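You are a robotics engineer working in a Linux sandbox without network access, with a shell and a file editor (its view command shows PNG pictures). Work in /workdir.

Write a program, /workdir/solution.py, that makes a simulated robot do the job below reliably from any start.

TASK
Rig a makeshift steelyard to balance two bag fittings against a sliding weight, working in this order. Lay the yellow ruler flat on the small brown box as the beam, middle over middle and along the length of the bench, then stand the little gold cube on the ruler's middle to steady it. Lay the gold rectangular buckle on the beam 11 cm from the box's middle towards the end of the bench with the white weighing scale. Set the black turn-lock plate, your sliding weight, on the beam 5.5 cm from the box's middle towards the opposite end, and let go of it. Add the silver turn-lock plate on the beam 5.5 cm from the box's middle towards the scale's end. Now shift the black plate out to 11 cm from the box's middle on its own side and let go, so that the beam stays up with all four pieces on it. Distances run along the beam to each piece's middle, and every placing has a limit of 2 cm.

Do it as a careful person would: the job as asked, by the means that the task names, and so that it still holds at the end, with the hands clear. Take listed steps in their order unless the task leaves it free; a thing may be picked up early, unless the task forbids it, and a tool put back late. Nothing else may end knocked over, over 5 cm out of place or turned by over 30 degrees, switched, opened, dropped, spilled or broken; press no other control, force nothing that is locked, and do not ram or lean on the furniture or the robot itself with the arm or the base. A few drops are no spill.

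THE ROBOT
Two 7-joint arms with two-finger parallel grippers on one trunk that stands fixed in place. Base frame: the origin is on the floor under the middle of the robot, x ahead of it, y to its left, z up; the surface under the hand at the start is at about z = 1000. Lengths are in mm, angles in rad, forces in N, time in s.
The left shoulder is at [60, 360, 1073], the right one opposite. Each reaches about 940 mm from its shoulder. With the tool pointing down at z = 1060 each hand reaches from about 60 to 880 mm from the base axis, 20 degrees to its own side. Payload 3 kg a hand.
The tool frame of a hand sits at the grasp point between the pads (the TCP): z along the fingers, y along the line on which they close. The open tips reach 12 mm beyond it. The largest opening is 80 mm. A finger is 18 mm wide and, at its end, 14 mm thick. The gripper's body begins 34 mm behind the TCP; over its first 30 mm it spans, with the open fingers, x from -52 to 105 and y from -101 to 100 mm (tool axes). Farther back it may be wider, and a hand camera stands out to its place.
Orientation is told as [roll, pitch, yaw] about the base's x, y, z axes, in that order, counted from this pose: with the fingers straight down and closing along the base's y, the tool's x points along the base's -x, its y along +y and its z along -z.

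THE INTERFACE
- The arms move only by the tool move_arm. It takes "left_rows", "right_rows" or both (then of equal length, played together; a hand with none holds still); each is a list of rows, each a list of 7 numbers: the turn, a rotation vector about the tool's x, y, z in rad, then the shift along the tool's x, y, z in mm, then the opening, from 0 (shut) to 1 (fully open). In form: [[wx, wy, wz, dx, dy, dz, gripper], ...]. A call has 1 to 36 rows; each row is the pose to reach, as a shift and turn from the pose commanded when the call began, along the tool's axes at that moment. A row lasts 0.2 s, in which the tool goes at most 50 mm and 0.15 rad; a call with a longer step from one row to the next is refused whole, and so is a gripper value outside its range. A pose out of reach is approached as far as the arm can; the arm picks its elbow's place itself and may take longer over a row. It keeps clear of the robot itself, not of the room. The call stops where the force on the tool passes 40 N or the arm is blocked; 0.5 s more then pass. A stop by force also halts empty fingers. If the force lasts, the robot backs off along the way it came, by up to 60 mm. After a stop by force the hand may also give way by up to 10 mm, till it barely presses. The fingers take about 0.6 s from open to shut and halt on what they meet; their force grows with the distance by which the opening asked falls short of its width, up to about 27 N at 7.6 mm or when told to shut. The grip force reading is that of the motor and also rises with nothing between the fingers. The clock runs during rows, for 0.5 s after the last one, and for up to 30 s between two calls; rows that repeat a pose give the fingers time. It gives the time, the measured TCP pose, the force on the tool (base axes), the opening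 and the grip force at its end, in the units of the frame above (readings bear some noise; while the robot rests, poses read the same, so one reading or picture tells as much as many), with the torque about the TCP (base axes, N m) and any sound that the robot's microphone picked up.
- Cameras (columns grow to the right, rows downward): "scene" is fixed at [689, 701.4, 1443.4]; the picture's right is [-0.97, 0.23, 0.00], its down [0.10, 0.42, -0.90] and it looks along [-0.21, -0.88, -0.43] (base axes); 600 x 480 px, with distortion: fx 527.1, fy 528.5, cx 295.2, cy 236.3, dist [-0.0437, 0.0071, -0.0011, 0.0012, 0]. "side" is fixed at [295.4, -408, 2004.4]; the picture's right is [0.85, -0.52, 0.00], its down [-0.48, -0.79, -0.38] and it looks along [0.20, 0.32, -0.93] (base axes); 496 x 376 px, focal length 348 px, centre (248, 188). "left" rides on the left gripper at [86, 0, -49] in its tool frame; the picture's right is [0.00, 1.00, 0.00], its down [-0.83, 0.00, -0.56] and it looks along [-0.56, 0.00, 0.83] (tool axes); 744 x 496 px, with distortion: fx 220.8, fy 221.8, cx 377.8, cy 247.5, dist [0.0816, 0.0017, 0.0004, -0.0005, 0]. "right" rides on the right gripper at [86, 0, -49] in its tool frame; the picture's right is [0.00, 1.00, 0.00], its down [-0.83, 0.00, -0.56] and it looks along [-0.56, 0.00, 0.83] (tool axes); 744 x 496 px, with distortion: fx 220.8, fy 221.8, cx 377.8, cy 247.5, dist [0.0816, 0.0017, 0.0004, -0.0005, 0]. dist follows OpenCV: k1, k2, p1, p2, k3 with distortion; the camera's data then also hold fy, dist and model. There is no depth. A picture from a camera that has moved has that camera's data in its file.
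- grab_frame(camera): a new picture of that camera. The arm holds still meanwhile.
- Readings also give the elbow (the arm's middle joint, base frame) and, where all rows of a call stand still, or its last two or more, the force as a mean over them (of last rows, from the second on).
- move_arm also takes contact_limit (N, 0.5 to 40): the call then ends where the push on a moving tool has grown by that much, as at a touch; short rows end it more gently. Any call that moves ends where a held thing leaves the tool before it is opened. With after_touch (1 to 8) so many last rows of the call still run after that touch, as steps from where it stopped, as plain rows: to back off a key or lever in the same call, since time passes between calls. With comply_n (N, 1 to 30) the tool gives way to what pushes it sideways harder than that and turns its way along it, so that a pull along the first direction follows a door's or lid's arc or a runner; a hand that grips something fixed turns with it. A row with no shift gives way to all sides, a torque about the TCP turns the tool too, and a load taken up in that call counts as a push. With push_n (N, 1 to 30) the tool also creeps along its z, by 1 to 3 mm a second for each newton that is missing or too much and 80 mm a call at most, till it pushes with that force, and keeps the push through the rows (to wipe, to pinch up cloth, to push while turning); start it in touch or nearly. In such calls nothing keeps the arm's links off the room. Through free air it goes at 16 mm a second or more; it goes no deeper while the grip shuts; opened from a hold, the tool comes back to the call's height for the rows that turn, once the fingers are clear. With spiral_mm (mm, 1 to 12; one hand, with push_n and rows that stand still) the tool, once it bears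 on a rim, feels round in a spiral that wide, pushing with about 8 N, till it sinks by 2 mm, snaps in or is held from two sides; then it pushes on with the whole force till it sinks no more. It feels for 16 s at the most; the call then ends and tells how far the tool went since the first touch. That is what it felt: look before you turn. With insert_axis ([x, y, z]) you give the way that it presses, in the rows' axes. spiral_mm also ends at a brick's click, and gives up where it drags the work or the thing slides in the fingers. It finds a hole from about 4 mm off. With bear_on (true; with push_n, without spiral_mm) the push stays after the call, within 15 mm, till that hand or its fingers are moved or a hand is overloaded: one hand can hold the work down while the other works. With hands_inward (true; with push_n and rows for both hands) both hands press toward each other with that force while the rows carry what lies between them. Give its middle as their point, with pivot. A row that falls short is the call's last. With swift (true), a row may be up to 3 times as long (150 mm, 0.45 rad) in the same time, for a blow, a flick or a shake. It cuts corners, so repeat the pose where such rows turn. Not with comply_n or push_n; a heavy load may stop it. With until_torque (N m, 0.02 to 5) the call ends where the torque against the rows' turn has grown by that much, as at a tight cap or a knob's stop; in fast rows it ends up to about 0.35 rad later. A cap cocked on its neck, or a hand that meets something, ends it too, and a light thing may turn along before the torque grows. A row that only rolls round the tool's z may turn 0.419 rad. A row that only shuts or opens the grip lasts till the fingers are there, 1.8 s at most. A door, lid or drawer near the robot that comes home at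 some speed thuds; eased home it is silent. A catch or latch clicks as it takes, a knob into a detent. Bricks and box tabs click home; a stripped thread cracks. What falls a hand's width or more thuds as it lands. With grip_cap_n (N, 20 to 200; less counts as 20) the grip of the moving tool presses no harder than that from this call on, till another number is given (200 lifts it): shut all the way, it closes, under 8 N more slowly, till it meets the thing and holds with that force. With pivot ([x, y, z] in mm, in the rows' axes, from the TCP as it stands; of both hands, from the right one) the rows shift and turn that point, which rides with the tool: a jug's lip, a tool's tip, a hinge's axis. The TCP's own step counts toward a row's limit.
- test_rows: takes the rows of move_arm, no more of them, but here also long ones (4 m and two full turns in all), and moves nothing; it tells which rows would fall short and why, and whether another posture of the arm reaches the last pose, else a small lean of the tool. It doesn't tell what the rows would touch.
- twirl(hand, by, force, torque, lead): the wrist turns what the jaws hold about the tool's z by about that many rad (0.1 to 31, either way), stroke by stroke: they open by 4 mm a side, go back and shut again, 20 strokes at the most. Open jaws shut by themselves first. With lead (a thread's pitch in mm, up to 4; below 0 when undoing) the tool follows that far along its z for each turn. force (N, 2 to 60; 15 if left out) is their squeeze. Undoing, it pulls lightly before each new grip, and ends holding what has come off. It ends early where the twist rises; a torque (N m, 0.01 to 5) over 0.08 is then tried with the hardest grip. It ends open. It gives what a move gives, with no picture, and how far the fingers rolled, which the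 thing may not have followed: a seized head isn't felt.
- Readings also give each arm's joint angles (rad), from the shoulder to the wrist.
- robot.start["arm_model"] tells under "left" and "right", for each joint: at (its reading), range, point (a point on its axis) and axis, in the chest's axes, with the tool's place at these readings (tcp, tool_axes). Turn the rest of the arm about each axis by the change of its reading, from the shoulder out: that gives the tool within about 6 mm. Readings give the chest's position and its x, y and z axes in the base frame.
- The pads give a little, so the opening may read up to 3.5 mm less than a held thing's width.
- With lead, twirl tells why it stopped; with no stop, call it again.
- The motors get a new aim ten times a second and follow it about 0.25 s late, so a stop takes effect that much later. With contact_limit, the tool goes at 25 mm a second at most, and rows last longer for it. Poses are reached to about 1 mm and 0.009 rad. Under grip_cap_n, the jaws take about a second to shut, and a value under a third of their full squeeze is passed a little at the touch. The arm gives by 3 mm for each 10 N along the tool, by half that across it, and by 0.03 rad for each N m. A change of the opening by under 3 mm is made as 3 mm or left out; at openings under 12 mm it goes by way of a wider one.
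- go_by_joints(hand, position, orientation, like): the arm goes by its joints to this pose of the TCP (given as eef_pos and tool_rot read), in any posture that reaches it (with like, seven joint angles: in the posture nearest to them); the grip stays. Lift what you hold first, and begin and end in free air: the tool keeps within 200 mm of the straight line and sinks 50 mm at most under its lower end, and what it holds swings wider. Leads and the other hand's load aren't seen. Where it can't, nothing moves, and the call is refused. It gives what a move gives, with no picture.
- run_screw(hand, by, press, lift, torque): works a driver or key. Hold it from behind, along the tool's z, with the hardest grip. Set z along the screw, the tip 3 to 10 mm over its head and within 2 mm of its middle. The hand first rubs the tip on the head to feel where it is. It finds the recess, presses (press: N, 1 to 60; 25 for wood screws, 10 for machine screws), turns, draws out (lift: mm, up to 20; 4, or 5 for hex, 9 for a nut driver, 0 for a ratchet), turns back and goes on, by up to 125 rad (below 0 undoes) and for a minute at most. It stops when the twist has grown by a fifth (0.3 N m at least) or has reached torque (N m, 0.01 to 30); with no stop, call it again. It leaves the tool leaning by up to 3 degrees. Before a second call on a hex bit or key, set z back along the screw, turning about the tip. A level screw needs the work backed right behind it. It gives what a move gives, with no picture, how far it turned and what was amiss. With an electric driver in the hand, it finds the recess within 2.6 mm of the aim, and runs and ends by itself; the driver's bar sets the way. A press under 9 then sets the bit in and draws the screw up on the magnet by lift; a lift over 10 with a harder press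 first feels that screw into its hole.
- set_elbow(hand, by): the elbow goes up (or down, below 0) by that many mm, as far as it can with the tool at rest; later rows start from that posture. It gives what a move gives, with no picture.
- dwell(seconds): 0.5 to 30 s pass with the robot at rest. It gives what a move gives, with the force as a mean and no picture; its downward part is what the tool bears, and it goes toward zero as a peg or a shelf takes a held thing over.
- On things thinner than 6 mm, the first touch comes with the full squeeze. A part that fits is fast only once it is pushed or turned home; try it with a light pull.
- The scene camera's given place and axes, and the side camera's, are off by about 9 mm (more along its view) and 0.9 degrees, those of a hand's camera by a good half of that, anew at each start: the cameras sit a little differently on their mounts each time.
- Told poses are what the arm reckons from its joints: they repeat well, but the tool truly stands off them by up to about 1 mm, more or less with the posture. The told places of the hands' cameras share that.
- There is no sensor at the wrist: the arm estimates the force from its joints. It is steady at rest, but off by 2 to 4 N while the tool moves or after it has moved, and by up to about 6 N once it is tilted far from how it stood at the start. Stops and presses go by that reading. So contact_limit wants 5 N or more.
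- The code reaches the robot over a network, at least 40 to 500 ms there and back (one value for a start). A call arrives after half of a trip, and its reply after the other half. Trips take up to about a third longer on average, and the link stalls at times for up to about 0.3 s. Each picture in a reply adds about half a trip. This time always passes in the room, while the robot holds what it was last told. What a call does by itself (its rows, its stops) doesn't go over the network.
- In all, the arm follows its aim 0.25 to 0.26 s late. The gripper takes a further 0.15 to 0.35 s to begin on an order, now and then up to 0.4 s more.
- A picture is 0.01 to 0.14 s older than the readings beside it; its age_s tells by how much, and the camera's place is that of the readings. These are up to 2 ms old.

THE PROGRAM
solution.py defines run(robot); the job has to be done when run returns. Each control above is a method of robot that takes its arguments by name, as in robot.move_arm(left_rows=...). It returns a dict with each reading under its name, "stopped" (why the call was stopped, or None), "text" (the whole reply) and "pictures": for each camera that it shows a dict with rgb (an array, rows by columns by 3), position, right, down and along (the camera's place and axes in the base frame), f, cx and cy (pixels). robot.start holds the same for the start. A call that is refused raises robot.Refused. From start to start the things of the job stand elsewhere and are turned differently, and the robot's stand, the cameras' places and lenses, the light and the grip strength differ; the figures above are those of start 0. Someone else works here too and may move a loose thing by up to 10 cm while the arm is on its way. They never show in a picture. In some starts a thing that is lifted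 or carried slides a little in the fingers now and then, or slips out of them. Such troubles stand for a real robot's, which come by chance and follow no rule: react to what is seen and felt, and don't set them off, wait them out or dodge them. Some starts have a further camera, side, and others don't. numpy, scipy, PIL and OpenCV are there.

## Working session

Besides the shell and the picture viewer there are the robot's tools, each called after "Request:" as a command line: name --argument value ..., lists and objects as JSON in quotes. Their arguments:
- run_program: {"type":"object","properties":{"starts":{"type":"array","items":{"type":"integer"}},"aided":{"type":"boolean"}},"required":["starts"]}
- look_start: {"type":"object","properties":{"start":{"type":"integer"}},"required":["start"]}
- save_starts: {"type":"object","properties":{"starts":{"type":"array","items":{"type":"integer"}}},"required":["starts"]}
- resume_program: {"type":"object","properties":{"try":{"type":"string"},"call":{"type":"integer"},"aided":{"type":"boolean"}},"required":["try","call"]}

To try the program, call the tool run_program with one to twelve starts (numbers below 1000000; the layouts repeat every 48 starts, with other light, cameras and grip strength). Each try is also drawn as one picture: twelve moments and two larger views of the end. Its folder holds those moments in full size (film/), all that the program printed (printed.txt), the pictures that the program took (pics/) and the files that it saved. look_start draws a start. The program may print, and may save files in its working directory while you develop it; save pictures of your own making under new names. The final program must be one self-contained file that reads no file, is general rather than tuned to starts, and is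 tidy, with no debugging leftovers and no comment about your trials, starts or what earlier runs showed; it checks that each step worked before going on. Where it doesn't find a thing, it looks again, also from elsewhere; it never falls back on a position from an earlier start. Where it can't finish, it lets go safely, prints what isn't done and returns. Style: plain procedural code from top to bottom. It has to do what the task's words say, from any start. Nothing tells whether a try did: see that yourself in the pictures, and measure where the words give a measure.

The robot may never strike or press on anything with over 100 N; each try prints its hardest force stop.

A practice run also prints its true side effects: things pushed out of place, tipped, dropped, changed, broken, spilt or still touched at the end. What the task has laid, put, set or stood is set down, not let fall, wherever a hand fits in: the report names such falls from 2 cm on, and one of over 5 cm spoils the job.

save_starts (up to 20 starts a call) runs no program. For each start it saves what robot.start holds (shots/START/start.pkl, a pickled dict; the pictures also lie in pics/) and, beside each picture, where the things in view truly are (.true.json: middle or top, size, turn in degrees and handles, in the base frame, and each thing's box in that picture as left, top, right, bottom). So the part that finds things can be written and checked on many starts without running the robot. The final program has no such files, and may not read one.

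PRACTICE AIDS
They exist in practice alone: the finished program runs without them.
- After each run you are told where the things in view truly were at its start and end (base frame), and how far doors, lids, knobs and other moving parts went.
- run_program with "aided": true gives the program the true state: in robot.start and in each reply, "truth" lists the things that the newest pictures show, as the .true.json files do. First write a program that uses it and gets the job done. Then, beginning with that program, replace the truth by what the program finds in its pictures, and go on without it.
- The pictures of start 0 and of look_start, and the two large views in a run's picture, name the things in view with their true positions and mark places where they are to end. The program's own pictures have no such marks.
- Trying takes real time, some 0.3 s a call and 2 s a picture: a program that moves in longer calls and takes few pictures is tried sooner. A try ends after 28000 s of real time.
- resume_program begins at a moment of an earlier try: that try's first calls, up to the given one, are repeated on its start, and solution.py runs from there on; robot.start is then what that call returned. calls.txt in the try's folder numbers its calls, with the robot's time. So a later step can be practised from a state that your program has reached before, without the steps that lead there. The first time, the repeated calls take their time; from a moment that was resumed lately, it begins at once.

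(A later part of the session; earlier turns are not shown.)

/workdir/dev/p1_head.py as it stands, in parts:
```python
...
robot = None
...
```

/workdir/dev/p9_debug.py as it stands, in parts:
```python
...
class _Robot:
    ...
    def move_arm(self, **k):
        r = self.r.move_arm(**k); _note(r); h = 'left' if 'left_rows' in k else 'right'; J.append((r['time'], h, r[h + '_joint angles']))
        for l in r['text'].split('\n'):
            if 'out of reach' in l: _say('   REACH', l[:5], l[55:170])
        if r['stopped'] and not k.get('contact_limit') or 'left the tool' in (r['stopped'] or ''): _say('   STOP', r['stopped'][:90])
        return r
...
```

```bash
cd /workdir && cat dev/p5_job.py; cat dev/p8_test.py; cat dev/p9_debug.py; cat dev/ed.py; cat dev/dbg.sh
```

```text
# ---------------------------------------------------------------- looking

def look(hand):
    """A view from a hand's camera. Open fingers also tell how that camera sits on its mount."""
    picture = robot.grab_frame(camera=hand)["pictures"][hand]
    origin, axes, opening = reading(hand, "eef_pos"), measured_axes(hand), float(reading(hand, "width"))
    mounts = state["mounts"][hand]
    if not mounts or opening > FULL_OPENING - 1 and len(mounts) < 4:
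        mounts.append(calibrate(picture, origin, axes))
    _, offset, turn = best_first(mounts)[0]
    view = view_of(picture, origin + axes @ offset, axes @ turn)
    own_blocks = np.array(finger_blocks(opening) + [HAND_BLOCKS[0]]) + [[-1.5, -1.5, -1.5], [1.5, 1.5, -1]]
    view = with_solids(view, [(origin, axes, own_blocks)])
    if hand not in state["cast"]:
        state["cast"][hand] = cast_of(view)
    return dict(view, colours=colours_of(view) - state["cast"][hand])


def look_at(point, yaw, height):
    """A view of a point with the tool at this yaw and height over it, by a hand that gets there; or None."""
    for hand in sorted(HANDS, key=lambda hand: hand != state["hand"]):
        wanted = np.r_[point[:3] - 25 * heading(yaw) + [0, 0, height], yaw, 0]
        wanted[2] = max(wanted[2], safe_height(wanted) + 20)
        pose = within_wrist_range(hand, within_reach(hand, wanted))
        if pose is None or OUTWARD[hand] * pose[1] < -220:
            continue
        if np.linalg.norm(pose[:3] - wanted[:3]) < 40 or OUTWARD[hand] * pose[1] >= 0:
            bring(hand, pose)
            return look(hand)
    return None


def locate(view, name, near, radius, fallen=False):
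    """Note a thing's place if a view shows it near a point. Gives its fit, or 0."""
    found = sightings(view, name, near, radius, fallen) if view else []
    if not found:
        return 0
    fit, place = found[0]
    if name in places and not place[4]:
        place[3] = nearest_angle(place[3], places[name][3], QUARTER if name == "cube" else np.pi)
    places[name] = place
    return fit


def middle_of(view):
    """The point of the bench at the middle of a view."""
    return view["origin"] + view["axes"][:, 2] * (BENCH_TOP - view["origin"][2]) / view["axes"][2, 2]


def find(name, near):
    """Look for a thing from one side after another, first around a point and then all over the bench."""
    front = state["along"] - QUARTER
    around = [(near[:2], turn, 200) for turn in (0, 1.3, -1.3, 2.4, -2.4)]
    all_over = [((x, y), 0, 230) for y in (-450, -150, 150, 400) for x in (500, 750)]
    for point, turn, height in around + all_over:
        point = np.r_[point, BENCH_TOP]
        if locate(look_at(point, front + turn, height), name, point, 280, True):
            rough = places[name]
            side = nearest_angle(rough[3] + QUARTER, front, np.pi) if name == "ruler" else front + turn
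            if locate(look_at(rough, side, 150 if name == "ruler" else 120), name, rough, 130, True):
                return
    raise Stuck(f"the {name} was not found")


def survey():
    """Map the bench, and find the box, the ruler and the four pieces."""
    views = []
    for hand, lookout in itertools.product(HANDS, LOOKOUTS):
        bring(hand, mirrored(hand, lookout))
        views.append(look(hand))
    map_bench(views)
    for name in SIZE:
        found = best_first((fit - np.linalg.norm(place[:3] - view["origin"]) / 1500, place)
                           for view in views for fit, place in sightings(view, name, middle_of(view), 330))
        if found:
            places[name] = found[0][1]
        else:
            find(name, places.get("box", middle_of(views[-1])))
        if name == "box":
            map_ends(views)
    tell_plates_apart(views)


def check_place(hand, name, slack):
    """Look at a thing from where the hand is, and note its place. Tells "there", "moved" or "hidden"."""
    view, before = look(hand), places[name]
    old_fit, seen = fit_in_place(view, name)
    fit = locate(view, name, before, 130)
    if not fit:
        return "moved" if seen > 0.55 and old_fit < 0.2 else "hidden"
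    moved = places[name] - before
    lengthwise = moved[:3] @ heading(before[3])
    if name == "ruler" and (abs(lengthwise) < 20 or fit < old_fit + 0.05):
        # Seen along its length, the ruler's ends tell less than they did from the side.
        moved[:3] -= lengthwise * heading(before[3])
    places[name] = before + moved
    return "there" if np.linalg.norm(moved[:3]) < slack and abs(np.sin(moved[3])) < 0.2 else "moved"


def is_cube_tipped():
    """Whether the cube's top has no letter. It is looked at from two sides, as it may glare."""
    strongest = 0
    for turn in (-0.6, 0.6):
        view = look_at(places["cube"], state["along"] - QUARTER + turn, 120)
        if locate(view, "cube", places["cube"], 30):
            strongest = max(strongest, marking(view, "cube"))
    return 0 < strongest < LEAST_MARKING


def inspect_beam():
    """Look at the box from the front, and note where it is and what lies on it."""
    view = look_at(shifted(places["box"], [0, 0, SIZE["box"][2]]), state["along"] - QUARTER, 85)
    expected = ["box"] + [name for name in SIZE if is_raised(places[name])]
    for name in [name for name in expected if not locate(view, name, places[name], 60)]:
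        find(name, places[name])


# ---------------------------------------------------------------- carrying

def is_held(grip):
    width = reading(grip["hand"], "width")
    return not has_slipped() and (abs(width - grip["width"]) < 3 if grip["width"] else width > 3)


def close_on(grip):
    """Shut the fingers on a thing, and note what the hand then holds. Tells whether it holds it."""
    set_fingers(grip["hand"], max(0, (grip["width"] or 0) - 5))
    if is_held(grip):
        pose = np.r_[grip["offset"] * heading(grip["turn"]) + [0, 0, grip["height"]], grip["turn"], grip["lean"]]
        state["held"] = dict(grip, skin=(skin([block_of(grip["name"])]) - pose[:3]) @ tool_axes(pose))
    return is_held(grip)


def pick_up(grip, just_seen):
    """Bring a hand to a thing and take hold of it. Tells whether the fingers closed on it."""
    name, hand = grip["name"], grip["hand"]
    if not bring(hand, way_out(grip, pose_for(grip, places[name]))[-1], grip["opening"]):
        return False
    if check_place(hand, name, 15) != "there" and not just_seen:
        return False
    place = places[name]
    if grip_cost(grip, place, obstacles(places, name), 2) == np.inf:
        return False
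    pose, *back = way_out(grip, pose_for(grip, place))
    # For a flat thing the finger tips feel for the surface, but they must not press on the beam.
    feels = not grip["lift"] and (name == "ruler" or not is_raised(place))
    way = back[::-1] + [shifted(pose, [0, 0, 3 if feels else 0.5])]
    down = follow(hand, way[:1], 10) and feel_along(hand, way, 5)
    if down and feels:
        feel_along(hand, [shifted(pose, [0, 0, -5])], 1)
        down = state["aim"][hand][2] < pose[2] + 2.5
    if down and (just_seen or check_place(hand, name, 8) != "moved"):
        places[name] = place
        if close_on(dict(grip, height=grip["height"] + state["aim"][hand][2] - pose[2])):
            return True
    set_fingers(hand, grip["opening"])
    follow(hand, back, 12)
    return False


def hand_over(taker):
    """Hold the ruler upright in front of the box, and take it from its other side with the other hand."""
    giver = state["held"]
    middle = np.array([min(places["box"][0] - 150, 520), 0, BENCH_TOP + 205])
    level, upright = {}, {}
    for grip, distance in ((giver, giver["height"]), (taker, TIP - 6)):
        hand = grip["hand"]
        point = middle + [0, OUTWARD[hand] * distance, -grip["offset"]]
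        upright[hand] = np.r_[point, OUTWARD[hand] * QUARTER, QUARTER + grip["lean"]]
        level[hand] = np.r_[point + [0, OUTWARD[hand] * 110, 0], OUTWARD[hand] * QUARTER, grip["lean"]]
    one, other = giver["hand"], taker["hand"]
    state["opening"][other] = taker["opening"]
    if (travel(one, level[one], giver) and follow(one, [upright[one]], 20) and is_held(giver)
            and travel(other, level[other]) and follow(other, [backed_off(upright[other], 50)], 20)
            and feel_along(other, [upright[other]], 5) and close_on(taker)):
        one, other = other, one
    if not has_slipped():
        set_fingers(other, FULL_OPENING)
        if state["aim"][other][4] > 1:
            follow(other, [backed_off(upright[other], 50), level[other]], 20)
        park(other)
        follow(one, [level[one]], 20)


def set_down(goal):
    """Carry the thing in the hand to a place and let go of it there. Tells whether that worked."""
    held = state["held"]
    name, hand = held["name"], held["hand"]
    if not is_held(held) or pose_for(held, goal) is None:
        return False
    pose, *back = way_up(held, pose_for(held, goal))
    via = None
    if is_raised(goal) and is_raised(places[name]):
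        back = back[:1]
    elif is_raised(goal):
        across = heading(state["along"] + QUARTER)
        via = pose[:3] + across * (100 if (state["aim"][hand] - pose)[:3] @ across > -40 else -100)
    if not travel(hand, back[-1], held, via) or not is_held(held):
        return False
    feel_along(hand, back[::-1] + [shifted(pose, [0, 0, 1.2])], 3)
    places[name] = shifted(goal, state["aim"][hand][:3] - pose[:3])
    if not is_held(held):
        return False
    on_box = name == "ruler" and is_raised(goal)
    if state["aim"][hand][2] > pose[2] + 8 or on_box and check_place(hand, "box", 12) == "moved":
        follow(hand, back, 12)
        return False
    set_fingers(hand, held["opening"])
    state["held"], places[name] = None, goal
    follow(hand, way_out(held, pose)[1:], 10)
    return True


def note_miss(grip):
    state["misses"].append((grip["name"], grip["hand"], grip["turn"]))


def may_need_turning(name):
    return name in state["fallen"] and state["turnovers"] < 12


def carry(grip, goal, just_seen):
    """Move a thing to a place; where that fails, put it back or find where it fell. Tells whether it was taken."""
    name, hand = grip["name"], grip["hand"]
    if not pick_up(grip, just_seen):
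        return False
    origin, taker = places[name], None
    if name == "ruler" and may_need_turning(name) and 0 < marking(look(hand), name) < LEAST_MARKING:
        taker, goal = plan_hand_over(grip) or (None, goal)
    up = way_up(grip, state["aim"][hand])[1:]
    follow(hand, up[:1] if is_raised(goal) and is_raised(origin) else up, 12)
    if taker and is_held(grip):
        state["turnovers"] += 1
        hand_over(taker)
    held = state["held"]
    if set_down(goal):
        if is_raised(goal) and (not taker or held["hand"] != hand):
            state["fallen"].discard(name)
        elif goal[4]:
            find(name, goal)
            state["turnovers"] += 1
            places[name] = turned(places[name], (-1) ** state["turnovers"])    # a zigzag brings every face up
    elif set_down(origin * [1, 1, 1, 1, 0, 0]):
        note_miss(held)
        unwind(held["hand"])
    elif is_held(held):
        raise Stuck(f"the {name} could not be set down")
    else:
        near = state["aim"][held["hand"]]
        state["held"], places[name] = None, np.r_[near[:2], BENCH_TOP, origin[3], 0, 0]
        state["fallen"].add(name)
        set_fingers(held["hand"], held["opening"])
        follow(held["hand"], way_out(held, near)[1:], 12)
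        find(name, near)
    return True


def let_go():
    """Lower what is still held until it rests on something, and open the fingers."""
    held = state["held"]
    if held:
        hand, pose = held["hand"], state["aim"][held["hand"]]
        feel_along(hand, [np.r_[pose[:2], BENCH_TOP + held["height"], pose[3:]]], 3)
        set_fingers(hand, held["opening"])
        follow(hand, way_out(held, state["aim"][hand])[1:], 10)


# ---------------------------------------------------------------- the job

def is_in_place(name, distance):
    goal = goal_places(name, distance, places)[0][0]
    along, across, up = (places[name][:3] - goal[:3]) @ turn_z(state["along"])
    square = name != "ruler" or abs(nearest_angle(places[name][3] - goal[3], 0, np.pi)) < 0.08
    return (abs(along) < 11 and abs(across) < 9 and abs(up) < 5 and square and not places[name][4:].any()
            and name not in state["fallen"])


def open_steps():
    """The steps still to do. The black plate's first place only counts till the silver plate is on."""
    if not is_in_place(*STEPS[0]):
        return list(STEPS)
    steps = STEPS[:3] + STEPS[4:] if is_in_place(*STEPS[4]) else STEPS
    return [step for step in steps if not is_in_place(*step)]


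def next_carry(name, distance):
    """The carry that serves a step. Before the ruler is laid, pieces that it would shut in are moved."""
    if name == "ruler":
        for piece, piece_distance in STEPS[4:0:-1]:
            grip, goal, is_stop = plan_carry(piece, piece_distance, False)
            if is_stop and grip:
                return grip, goal
    if name == "cube" and may_need_turning(name) and is_cube_tipped():
        grip, goal, _ = plan_roll()
        if grip:
            return grip, goal
    return plan_carry(name, distance, name != "ruler")[:2]


def rig_steelyard():
    survey()
    just_seen = None
    for _ in range(50):
        steps = open_steps()
        if not steps:
            return
        grip, goal = next_carry(*steps[0])
        name = grip["name"] if grip else steps[0][0]
        if grip and carry(grip, goal, name == just_seen):
            just_seen = None
            inspect_beam()
        elif grip or name != just_seen:
            before = places[name]
            find(name, before)
            just_seen = name if np.linalg.norm(places[name][:3] - before[:3]) < 8 else None
            if grip and just_seen:
                note_miss(grip)
        else:
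            raise Stuck(f"neither hand can get at the {name}")
    raise Stuck("too many carries went wrong")


def run(the_robot):
    global robot
    robot = the_robot
    places.clear()
    state.update(reply=robot.start, aim={}, axes={}, opening=dict.fromkeys(HANDS, FULL_OPENING), hand="left",
                 mounts={hand: [] for hand in HANDS}, cast={}, along=QUARTER, ends=[],
                 held=None, fallen=set(), misses=[], turnovers=0)
    for hand in HANDS:
        reset_aim(hand)
    try:
        rig_steelyard()
        print("Done: the beam is up with all four pieces in their places.")
    except (Stuck, robot.Refused) as reason:
        let_go()
        steps = open_steps() if len(places) == len(SIZE) else STEPS
        print(f"Not finished, as {reason}. Not done:", ", ".join(f"{name} at {distance} mm" for name, distance in steps))
    for hand in HANDS:
        park(hand)

# test: turn the ruler over and roll the cube first, then let the program put them right
_survey0 = survey
def survey():
    _survey0()
    for _ in range(3):
        grip, goal, _ = plan_roll()
        if not grip or not carry(grip, goal, False): find("cube", places["cube"])
        elif goal[4]: break
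    places["cube"] = turned(places["cube"], int(places["box"][0] + places["ruler"][1]) % 4)
    state["fallen"] |= {"ruler", "cube"}
    _mark = globals()["marking"]
    def fake(view, name):
        r = _mark(view, name)
        if name == "ruler": globals()["marking"] = _mark; state["again"] = True; return 0.001
        return r
    globals()["marking"] = fake
_open0 = open_steps
def open_steps():
    if state.get("again") and "ruler" not in state["fallen"]:
        state["again"] = False; state["fallen"].add("ruler")
    return _open0()


# ================================================================ DEV ONLY
import pickle, time, traceback
LOG, _T, J = [], {}, []
def _say(*a): print('%6.1f' % state['reply']['time'], *a, file=open('dbg.txt', 'a'))
def _note(r):
    m = {'ruler': 'ruler', 'small brown box': 'box', 'letter die': 'cube', 'buckle': 'buckle'}; pl = iter(PLATES)
    for t in r.get("truth") or []:
        n = m.get(t['name']) or (next(pl) if t['name'] == 'turn-lock plate' else None)
        if n: _T[n] = np.array([*t['centre'][:2], t['foot_top_z'][0], np.radians(t['yaw']), t['tilt'], t['centre'][2]])
def _p(n):
    if n not in places: return n + ' ?'
    p = places[n]; s = '%s (%d %d %d y%d' % (n, *p[:3].round(), np.degrees(p[3])) + (' p%d r%d)' % tuple(np.degrees(p[4:])) if p[4:].any() else ')')
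    if n in _T:
        t = _T[n]; e = p[:3] - t[:3]; a = np.degrees(nearest_angle(p[3] - t[3], 0, QUARTER if n == 'cube' else np.pi))
        s += ' err %d %d %d a%d' % (*e.round(), round(a)) + (' TILT %d' % t[4] if t[4] > 2 else '') + (' BIG' if np.abs(e).max() > 6 or abs(a) > 8 else '')
    return s
class _Robot:
    def __init__(self, r): self.r, self.start, self.Refused = r, r.start, r.Refused
    def move_arm(self, **k):
        r = self.r.move_arm(**k); _note(r); h = 'left' if 'left_rows' in k else 'right'; J.append((r['time'], h, r[h + '_joint angles']))
        for l in r['text'].split('\n'):
            if 'out of reach' in l: _say('   REACH', l[:5], l[55:170])
        if r['stopped'] and not k.get('contact_limit') or 'left the tool' in (r['stopped'] or ''): _say('   STOP', r['stopped'][:90])
        return r
    def go_by_joints(self, **k):
        _say('   UNWIND', k['hand'], reading(k['hand'], 'joint angles'), measured_pose(k['hand']).round(2))
        try: r = self.r.go_by_joints(**k)
        except self.r.Refused as e: _say('   UNWIND refused', e); raise
        _say('   UNWIND ->', r['stopped'], r[k['hand'] + '_joint angles']); return r
    def test_rows(self, **k): return self.r.test_rows(**k)
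    def grab_frame(self, camera):
        r = self.r.grab_frame(camera=camera); _note(r); p = dict(r['pictures'][camera]); p['rgb'] = cv2.imencode('.png', p['rgb'])[1]
        LOG.append(dict(tag=[f.name for f in traceback.extract_stack() if f.name in ('survey', 'find', 'pick_up', 'set_down', 'inspect_beam', 'is_cube_tipped', 'carry')][-1:], hand=camera, pic=p, truth=dict(_T), places=dict(places), pose=measured_pose(camera), axes=measured_axes(camera), width=float(reading(camera, 'width')), time=state['reply']['time']))
        return r
def _wrap(fname, after, before=None):
    f = globals()[fname]
    def g(*a, **k):
        if before: before(*a, **k)
        t0 = time.time(); r = f(*a, **k); state['dt'] = time.time() - t0
        if after: after(r, *a, **k)
        return r
    globals()[fname] = g
def _g(g): return '%s %s turn %d lean %d off %d lift %d' % (g['name'], g['hand'], np.degrees(g['turn']), round(np.degrees(g['lean'])), g['offset'], g['lift'])
_wrap('sightings', lambda r, *a, **k: state.update(fit=r[0][0] if r else 0))
_wrap('survey', lambda r: _say('survey %.0fs' % state['dt'], '; '.join(map(_p, SIZE)), 'along %.1f' % np.degrees(state['along']), [round(w[1] - places['box'][1] - 200 * np.sign(w[1])) for w, _ in state['ends']], state['scale side'], [np.round([m[0] for m in ms], 2) for ms in state['mounts'].values()]))
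_wrap('locate', lambda r, v, n, *a, **k: _say('     #%d see' % (len(LOG) - 1), _p(n) if r else n + ' NONE', 'fit %.2f' % state['fit'], '%.1fs' % state['dt']))
_wrap('check_place', lambda r, h, n, s: r != 'moved' or _say('   check False', n, r))
_wrap('find', None, lambda n, near: _say('  FIND', n, near[:3].round(), 'true', _T.get(n, np.zeros(6))[[0,1,2,4]].round().astype(int)))
_wrap('next_carry', lambda r, n, d: _say('PLAN %.0fs' % state['dt'], n, d, '->', _g(r[0]) if r[0] else None, r[1][:4].round(1) if r[0] else ''))
_wrap('pick_up', lambda r, g, j: _say('  pick', r, 'w %.1f' % reading(g['hand'], 'width'), 'h %.1f' % (state['held']['height'] - g['height']) if r else '', _p(g['name'])))
_wrap('set_down', lambda r, goal: _say('  set', r))
_wrap('set_fingers', None, lambda h, o: state['held'] and _say('   release', _p(state['held']['name']), 'ruler tilt', _T.get('ruler', [0] * 5)[4]))
_wrap('travel', lambda r, h, goal, *a, **k: r or _say('   TRAVEL SHORT', h, measured_pose(h).round(2), goal.round(2)))
_wrap('marking', lambda r, v, n: _say('     mark', n, '%.4f' % r))
_wrap('is_cube_tipped', lambda r: _say('  FACE tipped', r, _p('cube')))
_wrap('hand_over', lambda r, t: _say('  HANDOVER', state['held']['hand'], _T['ruler'].round(1)))
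_wrap('has_drifted', lambda r, h: _say('   DRIFT', r, h, (measured_pose(h) - state['aim'][h]).round(2)))
np.set_printoptions(suppress=True)
_run = run
def run(r):
    try: _run(_Robot(r))
    finally:
        _say('END', '; '.join(map(_p, SIZE)))
        pickle.dump(dict(log=LOG, joints=J, state={k: v for k, v in state.items() if k not in ('reply', 'held')}), open('log2.pkl', 'wb'))
def sub(f,a,b):
    f='/workdir/dev/'+f; s=open(f).read(); assert s.count(a)==1,(f,a,s.count(a)); open(f,'w').write(s.replace(a,b))
def cut(f,a,b,new):
    f='/workdir/dev/'+f; s=open(f).read(); i=s.index(a); j=s.index(b,i) if b else len(s); open(f,'w').write(s[:i]+new+s[j:])
#!/bin/sh
# usage: dbg.sh run  -> anomalies
for d in runs/$1_start*; do echo "== $d"; grep -E "BIG|REACH|UNWIND|DRIFT|FIND|STOP|SHORT|False|NONE|FACE|HANDOVER" $d/dbg.txt | grep -v -E "see box NONE|set False|END" | sed -e 's/stopped in row [0-9]* //' -e 's/; the commanded.*//' -e 's/  */ /g' -e 's/fit 0.00.*//' | awk '/survey/{n=split($0,a,";"); s=""; for(i=1;i<=n;i++) if (a[i]~/BIG/) s=s substr(a[i],1,70); print "  survey:", substr(s,1,200); next} /left the tool/{sl=1; print $1,"SLIP"; next} /SHORT/&&sl{next} {if ($0~/FIND/) sl=0; print substr($0,1,130)}'; done
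```

```bash
cd /workdir && ls runs | tail -12; grep -n -B14 -A14 "STOP" runs/024_start71/dbg.txt | cut -c1-190 | head -120
```

```text
020_start5
020_start57
020_start71
021_start2
022_start5
023_start5
024_start13
024_start2
024_start34
024_start5
024_start57
024_start71
14- 125.7      #15 see cube (644 -335 1000 y173) err 5 -2 0 a-6 fit 0.50 0.2s
15- 128.0   pick True w 21.8 h 0.5 cube (639 -333 1000 y180) err 0 0 0 a0
16- 139.1    release cube (609 -393 1012 y180 p-69 r0) err -10 0 12 a0 TILT 70 BIG ruler tilt 0.0
17- 142.9   set True
18- 142.9   FIND cube [ 609. -393. 1010.] true [ 621 -393 1000   90]
19- 145.9      #16 see cube NONE fit 0.00 0.2s
20- 150.1      #17 see cube (621 -393 1000 y175) err 0 0 0 a-5 TILT 90 fit 0.51 0.2s
21- 152.2      #18 see cube (622 -393 1000 y176) err 1 0 0 a-4 TILT 90 fit 0.53 0.1s
22- 152.2 survey 238s box (669 -3 1000 y89) err -1 -3 0 a0; ruler (481 -239 1000 y90) err 2 0 0 a0; cube (622 -393 1000 y176) err 1 0 0 a-4 TILT 90; buckle (593 82 1000 y65) err -1 -2 0 a-1;
23- 152.2 PLAN 2s ruler 0 -> ruler right turn 0 lean 0 off 0 lift 0 [ 669.    -2.9 1070.     1.6]
24- 157.9      #19 see ruler (479 -235 1000 y90) err 0 4 0 a0 fit 0.72 0.5s
25- 166.9      #20 see ruler (479 -229 1000 y90) err 0 10 0 a0 BIG fit 0.59 0.6s
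26- 169.5   pick True w 32.9 h 0.7 ruler (479 -239 1000 y90) err 0 0 0 a0
27- 169.5      mark ruler 0.0359
28: 178.2    STOP stopped in row 6 (right hand): the held thing left the tool; the commanded pose is now the
29- 179.9    TRAVEL SHORT right [ 519.   -122.7  1179.2    -1.56   -0.  ] [ 518.95 -122.7  1205.     -1.57    0.  ]
30- 179.9   HANDOVER right [ 520.  -127.  1000.     1.5    9.  1011. ]
31- 179.9   set False
32- 179.9   set False
33- 183.2   FIND ruler [ 519. -123. 1179.] true [ 523 -127 1000    1]
34- 187.9      #22 see ruler (523 -130 1003 y268 p2 r0) err 0 -3 3 a1 fit 0.76 6.6s
35- 195.8      #23 see ruler (523 -129 1004 y268 p2 r0) err 0 -2 4 a1 fit 0.73 4.7s
36- 203.9      #24 see box (670 0 1000 y90) err 0 0 0 a1 fit 0.55 0.3s
37- 203.9 PLAN 2s ruler 0 -> ruler right turn 180 lean 0 off 0 lift 0 [ 669.6    0.  1070.     4.7]
38- 211.0      #25 see ruler (523 -125 1003 y267 p1 r0) err 0 2 3 a0 fit 0.63 0.8s
39- 220.4      #26 see ruler (523 -118 1003 y267 p0 r0) err 0 9 3 a0 BIG fit 0.55 0.6s
40- 223.0   pick True w 32.9 h -1.9 ruler (523 -130 1003 y267 p1 r0) err 0 -4 3 a0
41- 223.0      mark ruler 0.0563
42- 230.6      #28 see box NONE fit 0.00 0.2s
43- 230.6    release ruler (670 0 1071 y270) err 1 -4 0 a0 ruler tilt 1.0
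44: 230.6    STOP stopped in row 1 (right hand): the force on the tool passed its limit at 40 N (the reading
45- 234.1   set True
46- 238.9      #29 see box (670 0 1000 y90) err 0 0 0 a0 fit 0.55 0.2s
47- 238.9      #29 see ruler (671 6 1070 y270) err 2 2 0 a0 fit 0.62 0.4s
48- 238.9 PLAN 2s ruler 0 -> ruler left turn 0 lean 0 off 0 lift 0 [ 670.     0.2 1070.     4.7]
49- 254.5      #30 see ruler (668 2 1070 y269) err -1 -2 0 a0 fit 0.65 1.0s
50- 260.6    DRIFT True left [-1.41 -1.16  1.7   0.    0.  ]
51- 265.6      #31 see ruler NONE fit 0.00 0.9s
52- 268.7   pick True w 32.9 h 0.6 ruler (668 6 1070 y269) err 0 3 0 a0
53- 268.7      mark ruler 0.0404
54- 272.7      #33 see box NONE fit 0.00 0.2s
55- 272.7    release ruler (670 0 1071 y270) err 1 3 0 a0 ruler tilt 0.0
56- 276.8   set True
57- 281.5      #34 see box (670 -1 1000 y89) err 0 -1 0 a0 fit 0.59 0.2s
58- 281.5      #34 see ruler (670 -3 1070 y270) err 1 0 0 a0 fit 0.55 0.4s
--
84- 358.2      #45 see cube (622 -389 1000 y176) err 2 1 -1 a-3 TILT 160 fit 0.60 0.2s
85- 360.3      #46 see cube (621 -389 1000 y177) err 1 1 -1 a-3 TILT 160 fit 0.60 0.1s
86- 366.8    DRIFT True right [ 0.32  0.59  2.    0.   -0.  ]
87- 368.3      #47 see box (670 0 1000 y90) err 0 0 0 a0 fit 0.57 0.2s
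88- 368.3      #47 see ruler (671 0 1070 y270) err 2 3 0 a0 fit 0.60 0.3s
89- 373.7      #48 see cube (621 -389 1000 y83) err 1 1 -1 a-7 TILT 160 fit 0.54 0.1s
90- 373.7      mark cube 0.0017
91- 377.7      #49 see cube (622 -389 1000 y86) err 2 1 -1 a-3 TILT 160 fit 0.52 0.1s
92- 377.7      mark cube 0.0005
93- 377.7   FACE tipped True cube (622 -389 1000 y86) err 2 1 -1 a-3 TILT 160
94- 377.7 PLAN 11s cube 0 -> cube right turn 180 lean -25 off 0 lift 4 [ 610.2 -389.8 1010.3    3.1]
95- 388.2      #50 see cube (621 -390 1000 y85) err 1 0 -1 a-4 TILT 160 fit 0.63 0.1s
96- 393.4      #51 see cube (622 -394 1000 y92) err 2 -4 -1 a3 TILT 160 fit 0.57 0.3s
97- 395.6   pick True w 21.8 h 0.5 cube (621 -390 1000 y85) err 1 -1 0 a1 TILT 180
98: 395.6    STOP stopped in row 4 (right hand): the held thing left the tool; the commanded pose is now the
99- 396.9   set False
100- 396.9   set False
101- 399.6   FIND cube [ 622. -370. 1062.] true [ 620 -389 1000  180]
102- 404.7      #52 see cube (621 -384 1000 y87) err 1 5 0 a3 TILT 180 fit 0.62 0.3s
103- 406.9      #53 see cube (621 -385 1000 y88) err 1 4 0 a3 TILT 180 fit 0.62 0.1s
104- 412.1      #54 see box (671 0 1000 y90) err 1 0 0 a0 fit 0.58 0.3s
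105- 412.1      #54 see ruler (671 0 1070 y270) err 2 3 0 a1 fit 0.57 0.4s
106- 417.8      #55 see cube (620 -384 1000 y83) err 0 5 0 a-1 TILT 180 fit 0.52 0.2s
107- 417.8      mark cube 0.0016
108- 421.7      #56 see cube (621 -384 1000 y86) err 1 5 0 a2 TILT 180 fit 0.51 0.3s
109- 421.7      mark cube 0.0005
110- 421.7   FACE tipped True cube (621 -384 1000 y86) err 1 5 0 a2 TILT 180
111- 421.7 PLAN 14s cube 0 -> cube right turn 180 lean -25 off 0 lift 4 [ 610.6 -389.6 1010.3    3.1]
112- 432.7      #57 see cube (620 -385 1000 y86) err 0 4 0 a1 TILT 180 fit 0.65 0.2s
--
117- 457.8   FIND cube [ 611. -390. 1010.] true [ 626 -390 1000   90]
118- 460.9      #59 see cube (626 -389 1000 y180) err 0 1 0 a1 TILT 90 fit 0.60 0.2s
119- 463.0      #60 see cube (626 -390 1000 y180) err 0 0 0 a0 TILT 90 fit 0.59 0.2s
120- 468.3      #61 see box (670 0 1000 y90) err 0 0 0 a0 fit 0.56 0.3s
121- 468.3      #61 see ruler (670 0 1070 y270) err 1 3 0 a0 fit 0.59 0.4s
122- 473.8      #62 see cube (627 -389 1000 y268) err 1 1 0 a-1 TILT 90 fit 0.51 0.2s
123- 473.8      mark cube 0.0022
124- 477.9      #63 see cube (627 -389 1000 y270) err 1 1 0 a1 TILT 90 fit 0.51 0.2s
125- 477.9      mark cube 0.0005
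126- 477.9   FACE tipped True cube (627 -389 1000 y270) err 1 1 0 a1 TILT 90
127- 477.9 PLAN 14s cube 0 -> cube right turn 180 lean -25 off 0 lift 4 [ 610.1 -359.6 1010.3    3.1]
128- 487.3      #64 see cube (626 -389 1000 y271) err 0 1 0 a2 TILT 90 fit 0.69 0.3s
129- 492.6      #65 see cube (625 -389 1000 y278) err -1 1 0 a8 TILT 90 BIG fit 0.55 0.5s
130- 494.8   pick True w 21.8 h 0.5 cube (626 -389 1000 y271) err 0 1 0 a1 TILT 90
131: 494.8    STOP stopped in row 5 (right hand): the held thing left the tool; the commanded pose is now the
132- 496.4   set False
133- 496.4   set False
134- 499.2   FIND cube [ 627. -411. 1068.] true [ 628 -405 1000   90]
135- 504.3      #66 see cube (628 -404 1000 y278) err 0 1 0 a2 TILT 90 fit 0.62 0.5s
136- 506.6      #67 see cube (628 -405 1000 y276) err 0 0 0 a-1 TILT 90 fit 0.61 0.4s
137- 511.9      #68 see box (670 0 1000 y90) err 0 0 0 a0 fit 0.59 0.4s
138- 511.9      #68 see ruler (670 0 1070 y270) err 1 3 0 a1 fit 0.59 0.4s
139- 517.7      #69 see cube (628 -405 1000 y277) err 0 0 0 a0 TILT 90 fit 0.50 0.2s
140- 517.7      mark cube 0.0030
141- 521.7      #70 see cube (628 -404 1000 y280) err 0 1 0 a4 TILT 90 fit 0.53 0.2s
142- 521.7      mark cube 0.0000
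143- 521.7   FACE tipped True cube (628 -404 1000 y280) err 0 1 0 a4 TILT 90
144- 521.7 PLAN 14s cube 0 -> cube right turn 180 lean -25 off 0 lift 4 [ 550.3 -359.8 1010.3    3.1]
145- 530.8      #71 see cube (629 -404 1000 y279) err 1 1 0 a2 TILT 90 fit 0.65 0.1s
--
175- 633.1   FACE tipped False cube (566 -359 1000 y270) err 1 1 0 a1
176- 633.1 PLAN 8s cube 0 -> cube right turn 90 lean 0 off 0 lift 4 [ 670.     0.4 1073.     4.7]
177- 636.6      #85 see cube (565 -360 1000 y270) err 0 0 0 a1 fit 0.59 0.1s
178- 641.8      #86 see cube (566 -360 1000 y268) err 1 0 0 a-1 fit 0.45 0.2s
179- 644.0   pick True w 21.8 h 0.5 cube (565 -360 1000 y270) err 0 0 0 a1
180- 652.7    release cube (670 0 1074 y270) err 0 0 1 a0 ruler tilt 0.0
181- 655.9   set True
182- 658.1      #87 see box (671 0 1000 y90) err 1 0 0 a0 fit 0.55 0.2s
183- 658.1      #87 see ruler (671 0 1070 y270) err 2 3 0 a0 fit 0.60 0.4s
184- 658.1      #87 see cube (671 0 1073 y270) err 1 0 0 a0 fit 0.69 0.3s
185- 658.1 PLAN 1s buckle 110 -> buckle left turn 270 lean -5 off 0 lift 0 [ 670.3  110.2 1073.     1.6]
186- 672.5      #88 see buckle (595 84 1000 y65) err 1 0 0 a0 fit 0.72 1.0s
187- 682.2      #89 see buckle (597 83 1000 y65) err 3 -1 0 a-1 fit 0.56 0.6s
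188- 684.3   pick True w 43.9 h 0.6 buckle (595 84 1000 y65) err 1 -1 0 a0
```

```bash
cd /workdir && tail -30 runs/024_start34/dbg.txt | cut -c1-220; cat dev/v2.py
```

```text
 464.6      #49 see cube (564 -204 1000 y89) err 0 0 0 a0 fit 0.60 0.1s
 469.3      #50 see cube (565 -204 1000 y89) err 1 0 0 a0 fit 0.44 0.3s
 471.1   pick True w 21.8 h 0.5 cube (564 -204 1000 y89) err 0 1 0 a0
 472.1    STOP stopped in row 13 (right hand): the held thing left the tool; the commanded pose is now th
 475.3    TRAVEL SHORT right [ 701.7  -49.3 1100.     0.     0. ] [ 720.35  -48.91 1113.5     0.      0.  ]
 475.3   set False
 475.3   set False
 478.3   FIND cube [ 702.  -49. 1100.] true [ 673  -49 1000    0]
 480.1      #51 see cube (672 -48 1000 y91) err -1 1 0 a1 fit 0.58 0.2s
 481.9      #52 see cube (673 -48 1000 y90) err 0 1 0 a1 fit 0.61 0.2s
 483.7      #53 see box (720 -49 1000 y90) err 0 1 0 a0 fit 0.49 0.3s
 483.7      #53 see ruler (720 -49 1070 y90) err -1 2 0 a1 fit 0.66 0.4s
 486.8      #54 see cube (674 -48 1000 y91) err 1 1 0 a1 fit 0.40 0.2s
 486.8      mark cube 0.0846
 490.4      #55 see cube (673 -48 1000 y92) err 0 1 0 a2 fit 0.41 0.1s
 490.4      mark cube 0.0909
 490.4   FACE tipped False cube (673 -48 1000 y92) err 0 1 0 a2
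 490.4 PLAN 12s cube 0 -> cube right turn 90 lean 20 off 6 lift 4 [ 720.5  -48.9 1073.     1.6]
 502.3      #56 see cube NONE fit 0.00 0.0s
 502.3   pick False w 39.8  cube (673 -48 1000 y92) err 0 1 0 a2
 502.3   FIND cube [ 673.  -48. 1000.] true [ 673  -49 1000    0]
 511.1      #57 see cube (672 -48 1000 y91) err -1 1 0 a1 fit 0.62 0.2s
 512.9      #58 see cube (673 -48 1000 y91) err 0 1 0 a1 fit 0.61 0.2s
 515.5      #59 see cube (673 -48 1000 y90) err 0 1 0 a1 fit 0.39 0.1s
 515.5      mark cube 0.0876
 519.1      #60 see cube (673 -48 1000 y93) err 0 1 0 a4 fit 0.41 0.1s
 519.1      mark cube 0.0933
 519.1   FACE tipped False cube (673 -48 1000 y93) err 0 1 0 a4
 519.1 PLAN 13s cube 0 -> None 
 528.8 END box (720 -49 1000 y90) err 0 1 0 a0; ruler (720 -49 1070 y90) err -1 2 0 a1; cube (673 -48 1000 y93) err 0 1 0 a4; buckle (763 222 1000 y137) err 0 0 0 a1; black plate (639 198 1000 y90) err -1 -2 0 a1; silver
import sys, time, pickle, glob; sys.path.insert(0,'dev')
from tools import *
for f in ('p1_head','p2_vision','p3_plan','p4_move'): exec(open(f'/workdir/dev/{f}.py').read())
np.set_printoptions(precision=1,suppress=True,linewidth=200)
def logs2(pat='runs/*_start*'):
    for f in sorted(glob.glob(pat+'/log2.pkl')):
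        yield f.split('/')[1], pickle.load(open(f,'rb'))
def dec(e):
    p = dict(e['pic']); p['rgb'] = cv2.imdecode(p['rgb'], 1); return p
def P6(t): return np.r_[t[:4],0,0]
def hview(e,D):
    mount=max(D['state']['mounts'][e['hand']],key=lambda m:m[0])
    v=view_of(dec(e),e['pose'][:3]+e['axes']@mount[1],e['axes']@mount[2])
    bl=np.array(finger_blocks(e['width'])+[HAND_BLOCKS[0]],float)+[[-1.5]*3,[1.5,1.5,-1]]
    v=with_solids(v,[(e['pose'][:3],e['axes'],bl)]); C=D.setdefault('cast',{})
    if e['hand'] not in C:
        f=[x for x in D['log'] if x['hand']==e['hand']][0]; C[e['hand']]=0; C[e['hand']]=cast_of(hview(f,D))
    return dict(v,colours=colours_of(v)-C[e['hand']])
def nsurvey(D): return sum(e['tag']==['survey'] for e in D['log'])
def use(D,e=None):
    state.clear(); state.update(D['state']); places.clear()
    if e is not None: places.update(e['places'])
def err(n,p,t):
    return np.r_[(p[:3]-t[:3])@turn_z(t[3]),np.degrees(nearest_angle(p[3]-t[3],0,QUARTER if n=='cube' else np.pi))]
def draw(v,items,crop=None,z=2,half=150):
    im=np.clip(v['rgb'],0,255).astype(np.uint8).copy(); im=cv2.resize(im,None,fx=z,fy=z,interpolation=cv2.INTER_CUBIC)
    for n,p,c in items:
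        P=edge_model(shape_of(n),40)[0].reshape(-1,3)@axes_of(p).T+p[:3]; q=(P-v['origin'])@v['axes']@v['lens'].T; q=q[q[:,2]>5]; q=q[:,:2]/q[:,2:]
        for x,y in q: 
            x,y=int(z*(x+.5)),int(z*(y+.5))
            if 0<=x<im.shape[1] and 0<=y<im.shape[0]: im[y,x]=c
    if crop is not None:
        q=(crop[:3]-v['origin'])@v['axes']@v['lens'].T; x,y=(z*q[:2]/q[2]).astype(int); x=np.clip(x,half,im.shape[1]-half); y=np.clip(y,half,im.shape[0]-half); im=im[y-half:y+half,x-half:x+half]
    return im
def getD(run): return pickle.load(open(f'runs/{run}/log2.pkl','rb'))
```

```bash
cd /workdir && ls runs/024_start71 | head; awk '$0 ~ /2(2[0-9]|3[0-5])\.[0-9]/' runs/024_start71/calls.txt | cut -c1-330 | head -30; head -5 runs/024_start71/calls.txt | cut -c1-300
```

```text
calls.txt
dbg.txt
film
film.png
log2.pkl
pics
printed.txt
solution.py
83 220.4 s move_arm
84 220.7 s grab_frame
85 223.0 s move_arm
86 223.2 s grab_frame
87 224.7 s move_arm
88 228.2 s move_arm
89 230.6 s move_arm
90 230.8 s grab_frame
91 232.4 s move_arm
92 234.1 s move_arm
1 3.5 s move_arm
2 7.0 s move_arm
3 7.2 s grab_frame
4 10.9 s move_arm
5 11.1 s grab_frame
```

```bash
cd /workdir && cat > solution.py <<'E'
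def run(robot):
    print(robot.start["text"][:1800])
    for o in (0.6375,)*1:
        r = robot.move_arm(right_rows=[[0,0,0,0,0,0,o]]*2)
        print(r["text"][:1500])
E
```

```text
(no output)
```

Request:
resume_program --try "024_start71" --call 89

```text
start 71: the program ran to its end; ended at 232 s after 1 calls; force stops 0; side effects: die w tipped; glue box is still touched; picture: runs/025_start71/film.png
truly, at the start (base frame, mm): ruler middle [479.0, -239.0, 1001.0], turned -90.0 degrees; small brown box middle [670.0, 0.0, 1035.0], turned -90.0 degrees; letter die middle [645.0, -339.0, 1011.0], turned 54.0 degrees; buckle middle [594.0, 84.0, 1002.0], turned 66.0 degrees; turn-lock plate middle [590.0, 250.0, 1008.0], turned -90.0 degrees; turn-lock plate middle [510.0, 10.0, 1008.0], turned -90.0 degrees; counting scale tare key middle [553.0, 538.0, 1050.0], slid to -0.0 (shut 0.0, open 2.0); sample key middle [553.0, 566.0, 1050.0], slid to -0.0 (shut 0.0, open 2.0); order sheet middle [970.0, -270.0, 1000.0], its own corners [[892.0, -434.0, 1000.0], [1099.0, -398.0, 1000.0], [1048.0, -106.0, 1000.0], [841.0, -142.0, 1000.0]], 100% lying open
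truly, at the end (base frame, mm): ruler middle [669.0, 4.0, 1071.0], turned 90.0 degrees; small brown box middle [670.0, 0.0, 1035.0], turned -90.0 degrees; letter die middle [621.0, -393.0, 1011.0], turned 0.0 degrees; buckle middle [594.0, 84.0, 1002.0], turned 66.0 degrees; turn-lock plate middle [590.0, 250.0, 1008.0], turned -90.0 degrees; turn-lock plate middle [510.0, 10.0, 1008.0], turned -91.0 degrees; counting scale tare key middle [553.0, 538.0, 1050.0], slid to -0.0 (shut 0.0, open 2.0); sample key middle [553.0, 566.0, 1050.0], slid to -0.0 (shut 0.0, open 2.0); eyelet box middle [735.0, 650.0, 1170.0], turned -87.0 degrees; counting scale pan middle [708.0, 670.0, 1099.0], slid to 0.5 (shut -2.0, open 12.0); zip stop box middle [735.0, 650.0, 1126.0], turned -93.0 degrees; order sheet middle [970.0, -270.0, 1000.0], its own corners [[892.0, -434.0, 1000.0], [1099.0, -398.0, 1000.0], [1048.0, -106.0, 1000.0], [841.0, -142.0, 1000.0]], 100% lying open; counting scale middle [680.0, 670.0, 1040.0], turned -90.0 degrees
truly, parts that move: counting scale tare key slides from 0 (shut) to 2 (open) mm: -0 at the start, -0 to -0 on the way, -0 at the end; sample key slides from 0 (shut) to 2 (open) mm: -0 at the start, -0 to -0 on the way, -0 at the end; counting scale pan slides from -2 (shut) to 12 (open) mm: 0.5 at the start, 0.5 to 0.5 on the way, 0.5 at the end
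time: 230.6
left_eef_pos: [399.9, 520.2, 1299.7]
left_tool_rot: [-0.003, 0.004, -0.001]
left_force: [0.5, 1.5, 0.2]
left_moment: [0.0, 0.15, 0.18]
left_width: 79.9
left_grasp_force: 0.0
left_joint angles: [0.117, -0.576, -0.374, 1.99, -0.197, 1.696, -0.227]
left_elbow: [-43.0, 402.0, 1379.9]
right_eef_pos: [668.6, 0.5, 1082.4]
right_tool_rot: [0.0, 0.0, 1.576]
right_force: [0.3, -1.0, 2.2]
right_moment: [0.03, 0.01, 0.11]
right_width: 32.9
right_grasp_force: 26.8
right_joint angles: [0.093, 0.592, 0.623, 1.307, -0.34, 1.347, -0.869]
right_elbow: [285.9, -291.0, 1298.1]
right joints allow a turn about the tool's z of: [3.142, -2.967]
chest position: [-0.1, 0.1, 1073.1]
chest axes: [[1.0, 0.0, 0.0], [0.0, 1.0, 0.0], [0.0, 0.0, 1.0]]
time: 232.1
left_eef_pos: [399.9, 520.2, 1299.7]
left_tool_rot: [-0.003, 0.004, -0.001]
left_force: [0.6, 1.4, 0.3]
left_mean force: [0.52, 1.42, 0.26]
left_moment: [0.0, 0.15, 0.18]
left_width: 79.9
left_grasp_force: 0.1
left_joint angles: [0.117, -0.576, -0.374, 1.99, -0.197, 1.696, -0.227]
left_elbow: [-43.0, 402.0, 1379.9]
right_eef_pos: [668.5, 0.5, 1082.4]
right_tool_rot: [0.0, 0.0, 1.576]
right_force: [0.6, -1.2, 3.2]
right_mean force: [0.62, -1.11, 2.9]
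right_moment: [0.04, -0.03, 0.09]
right_width: 50.9
right_grasp_force: 0.8
right_joint angles: [0.093, 0.592, 0.623, 1.307, -0.34, 1.347, -0.869]
right_elbow: [285.9, -291.0, 1298.1]
right joints allow a turn about the tool's z of: [3.142, -2.967]
chest position: [-0.2, 0.1, 1073.1]
chest axes: [[1.0, 0.0, 0.0001], [0.0, 1.0, 0.0], [-0.0001, 0.0, 1.0]]
```

```bash
cd /workdir && cat dev/t22.py; grep -n -E "check False|pick False" -B3 runs/024_start5/dbg.txt | cut -c1-150 | head -60
```

```text
exec(open('/workdir/dev/v2.py').read())
R=[]
for run,D in logs2('runs/0[12][0-9]_*'):
    if int(run[:3])<16: continue
    L=D['log']
    for i,e in enumerate(L[1:-1],1):
        if e['tag']==['pick_up'] and L[i-1]['tag']==['pick_up'] and np.linalg.norm(e['pose'][:3]-L[i-1]['pose'][:3])<70:
            n=min(e['places'],key=lambda n:np.linalg.norm(e['places'][n][:3]-e['pose'][:3])+(100 if n=='box' else 0)+(0 if (n=='ruler')==(abs(e['width']-51)<1) else 200))
            if n not in e['truth'] or n=='ruler': continue
            use(D,e); v=hview(e,D); before=places[n]; of,seen=fit_in_place(v,n); s=sightings(v,n,before,130)
            tm=np.linalg.norm(e['truth'][n][:2]-before[:2]); 
            R.append((n,run[1:],i,tm,of,seen,s[0][0] if s else 0,np.linalg.norm(s[0][1][:3]-before[:3]) if s else -1,e['pose'][4]))
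pickle.dump(R,open('dev/bottom.pkl','wb'))
f=lambda r:'%s %s #%d true %.0f old %.2f seen %.2f fit %.2f d %.0f lean %.2f'%r
print('moved'); [print(' ',f(r)) for r in R if r[3]>6]
print('false'); [print(' ',f(r)) for r in R if r[3]<=6 and (r[7]>8 or r[7]<0 and r[4]<0.2 and r[5]>0.55)]
for n in PIECES: a=np.sort([r[4] for r in R if r[0]==n and r[3]<=6]); print(n,len(a),a[:8].round(2).tolist(),np.median(a).round(2))
73- 446.8   FACE tipped True cube (558 -130 1000 y274) err 1 0 0 a4 TILT 90
74- 446.8 PLAN 15s cube 0 -> cube right turn 180 lean -25 off 0 lift 4 [ 541.5 -129.4 1010.3    3.1]
75- 456.1      #36 see cube (512 -102 1000 y271) err -1 1 0 a33 TILT 90 BIG fit 0.63 0.2s
76: 456.1    check False cube moved
77: 456.1   pick False w 39.7  cube (512 -102 1000 y271) err -1 1 0 a33 TILT 90 BIG
--
86- 470.2 PLAN 28s cube 0 -> cube right turn 180 lean -25 off 0 lift 4 [ 541.5 -279.4 1010.3    3.1]
87- 493.6      #41 see cube (504 -96 1000 y270) err 0 2 0 a32 TILT 90 BIG fit 0.64 0.2s
88- 498.6      #42 see cube (512 -33 1000 y262) err 8 65 0 a24 TILT 90 BIG fit 0.43 0.3s
89: 498.6    check False cube moved
90: 502.1   pick False w 39.7  cube (512 -33 1000 y262) err 8 65 0 a24 TILT 90 BIG
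--
99- 516.2 PLAN 26s cube 0 -> cube right turn 180 lean -25 off 0 lift 4 [ 541.5 -279.4 1010.3    3.1]
100- 539.2      #47 see cube (504 -97 1000 y270) err 0 1 0 a31 TILT 90 BIG fit 0.59 0.2s
101- 544.3      #48 see cube (511 -32 1000 y268) err 7 66 0 a30 TILT 90 BIG fit 0.44 0.3s
102: 544.3    check False cube moved
103: 547.8   pick False w 39.7  cube (511 -32 1000 y268) err 7 66 0 a30 TILT 90 BIG
--
112- 561.6 PLAN 27s cube 0 -> cube right turn 180 lean -25 off 0 lift 4 [ 541.5 -279.4 1010.3    3.1]
113- 585.2      #53 see cube (504 -96 1000 y269) err 0 2 0 a30 TILT 90 BIG fit 0.62 0.2s
114- 590.4      #54 see cube (514 -35 1000 y261) err 10 63 0 a23 TILT 90 BIG fit 0.50 0.5s
115: 590.4    check False cube moved
116: 594.0   pick False w 39.7  cube (514 -35 1000 y261) err 10 63 0 a23 TILT 90 BIG
--
125- 607.8 PLAN 25s cube 0 -> cube right turn 180 lean -25 off 0 lift 4 [ 541.5 -279.4 1010.3    3.1]
126- 630.3      #59 see cube (504 -97 1000 y270) err 0 1 0 a31 TILT 90 BIG fit 0.58 0.2s
127- 635.4      #60 see cube (509 -66 1000 y261) err 5 32 0 a23 TILT 90 BIG fit 0.50 0.3s
128: 635.4    check False cube moved
129: 638.9   pick False w 39.7  cube (509 -66 1000 y261) err 5 32 0 a23 TILT 90 BIG
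--
138- 652.4 PLAN 30s cube 0 -> cube right turn 180 lean -25 off 0 lift 4 [ 541.5 -279.4 1010.3    3.1]
139- 676.8      #65 see cube (504 -97 1000 y269) err 0 1 0 a31 TILT 90 BIG fit 0.59 0.2s
140- 681.9      #66 see cube (514 -33 1000 y261) err 10 65 0 a22 TILT 90 BIG fit 0.47 0.2s
141: 681.9    check False cube moved
142: 685.3   pick False w 39.7  cube (514 -33 1000 y261) err 10 65 0 a22 TILT 90 BIG
--
151- 699.3 PLAN 24s cube 0 -> cube right turn 180 lean -25 off 0 lift 4 [ 541.5 -279.4 1010.3    3.1]
152- 721.6      #71 see cube (504 -97 1000 y271) err 0 1 0 a32 TILT 90 BIG fit 0.63 0.2s
153- 726.7      #72 see cube (512 -34 1000 y262) err 8 64 0 a24 TILT 90 BIG fit 0.47 0.3s
154: 726.7    check False cube moved
155: 730.2   pick False w 39.7  cube (512 -34 1000 y262) err 8 64 0 a24 TILT 90 BIG
--
164- 744.0 PLAN 22s cube 0 -> cube right turn 180 lean -25 off 0 lift 4 [ 541.5 -279.4 1010.3    3.1]
165- 763.3      #77 see cube (504 -97 1000 y270) err 0 1 0 a31 TILT 90 BIG fit 0.61 0.2s
166- 768.3      #78 see cube (513 -37 1000 y261) err 9 61 0 a23 TILT 90 BIG fit 0.52 0.3s
167: 768.3    check False cube moved
168: 771.8   pick False w 39.7  cube (513 -37 1000 y261) err 9 61 0 a23 TILT 90 BIG
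--
177- 785.7 PLAN 24s cube 0 -> cube right turn 180 lean -25 off 0 lift 4 [ 571.5 -249.4 1010.3    3.1]
178- 808.3      #83 see cube (504 -96 1000 y270) err 0 2 0 a31 TILT 90 BIG fit 0.62 0.2s
179- 813.3      #84 see cube (513 -34 1000 y261) err 9 64 0 a23 TILT 90 BIG fit 0.52 0.3s
180: 813.3    check False cube moved
181: 816.8   pick False w 39.7  cube (513 -34 1000 y261) err 9 64 0 a23 TILT 90 BIG
--
190- 830.7 PLAN 22s cube 0 -> cube right turn 180 lean -25 off 0 lift 4 [ 571.5 -249.4 1010.3    3.1]
191- 851.4      #89 see cube (504 -97 1000 y270) err 0 1 0 a31 TILT 90 BIG fit 0.60 0.2s
192- 856.4      #90 see cube (513 -34 1000 y262) err 9 64 0 a23 TILT 90 BIG fit 0.50 0.2s
193: 856.4    check False cube moved
194: 859.9   pick False w 39.7  cube (513 -34 1000 y262) err 9 64 0 a23 TILT 90 BIG
--
```

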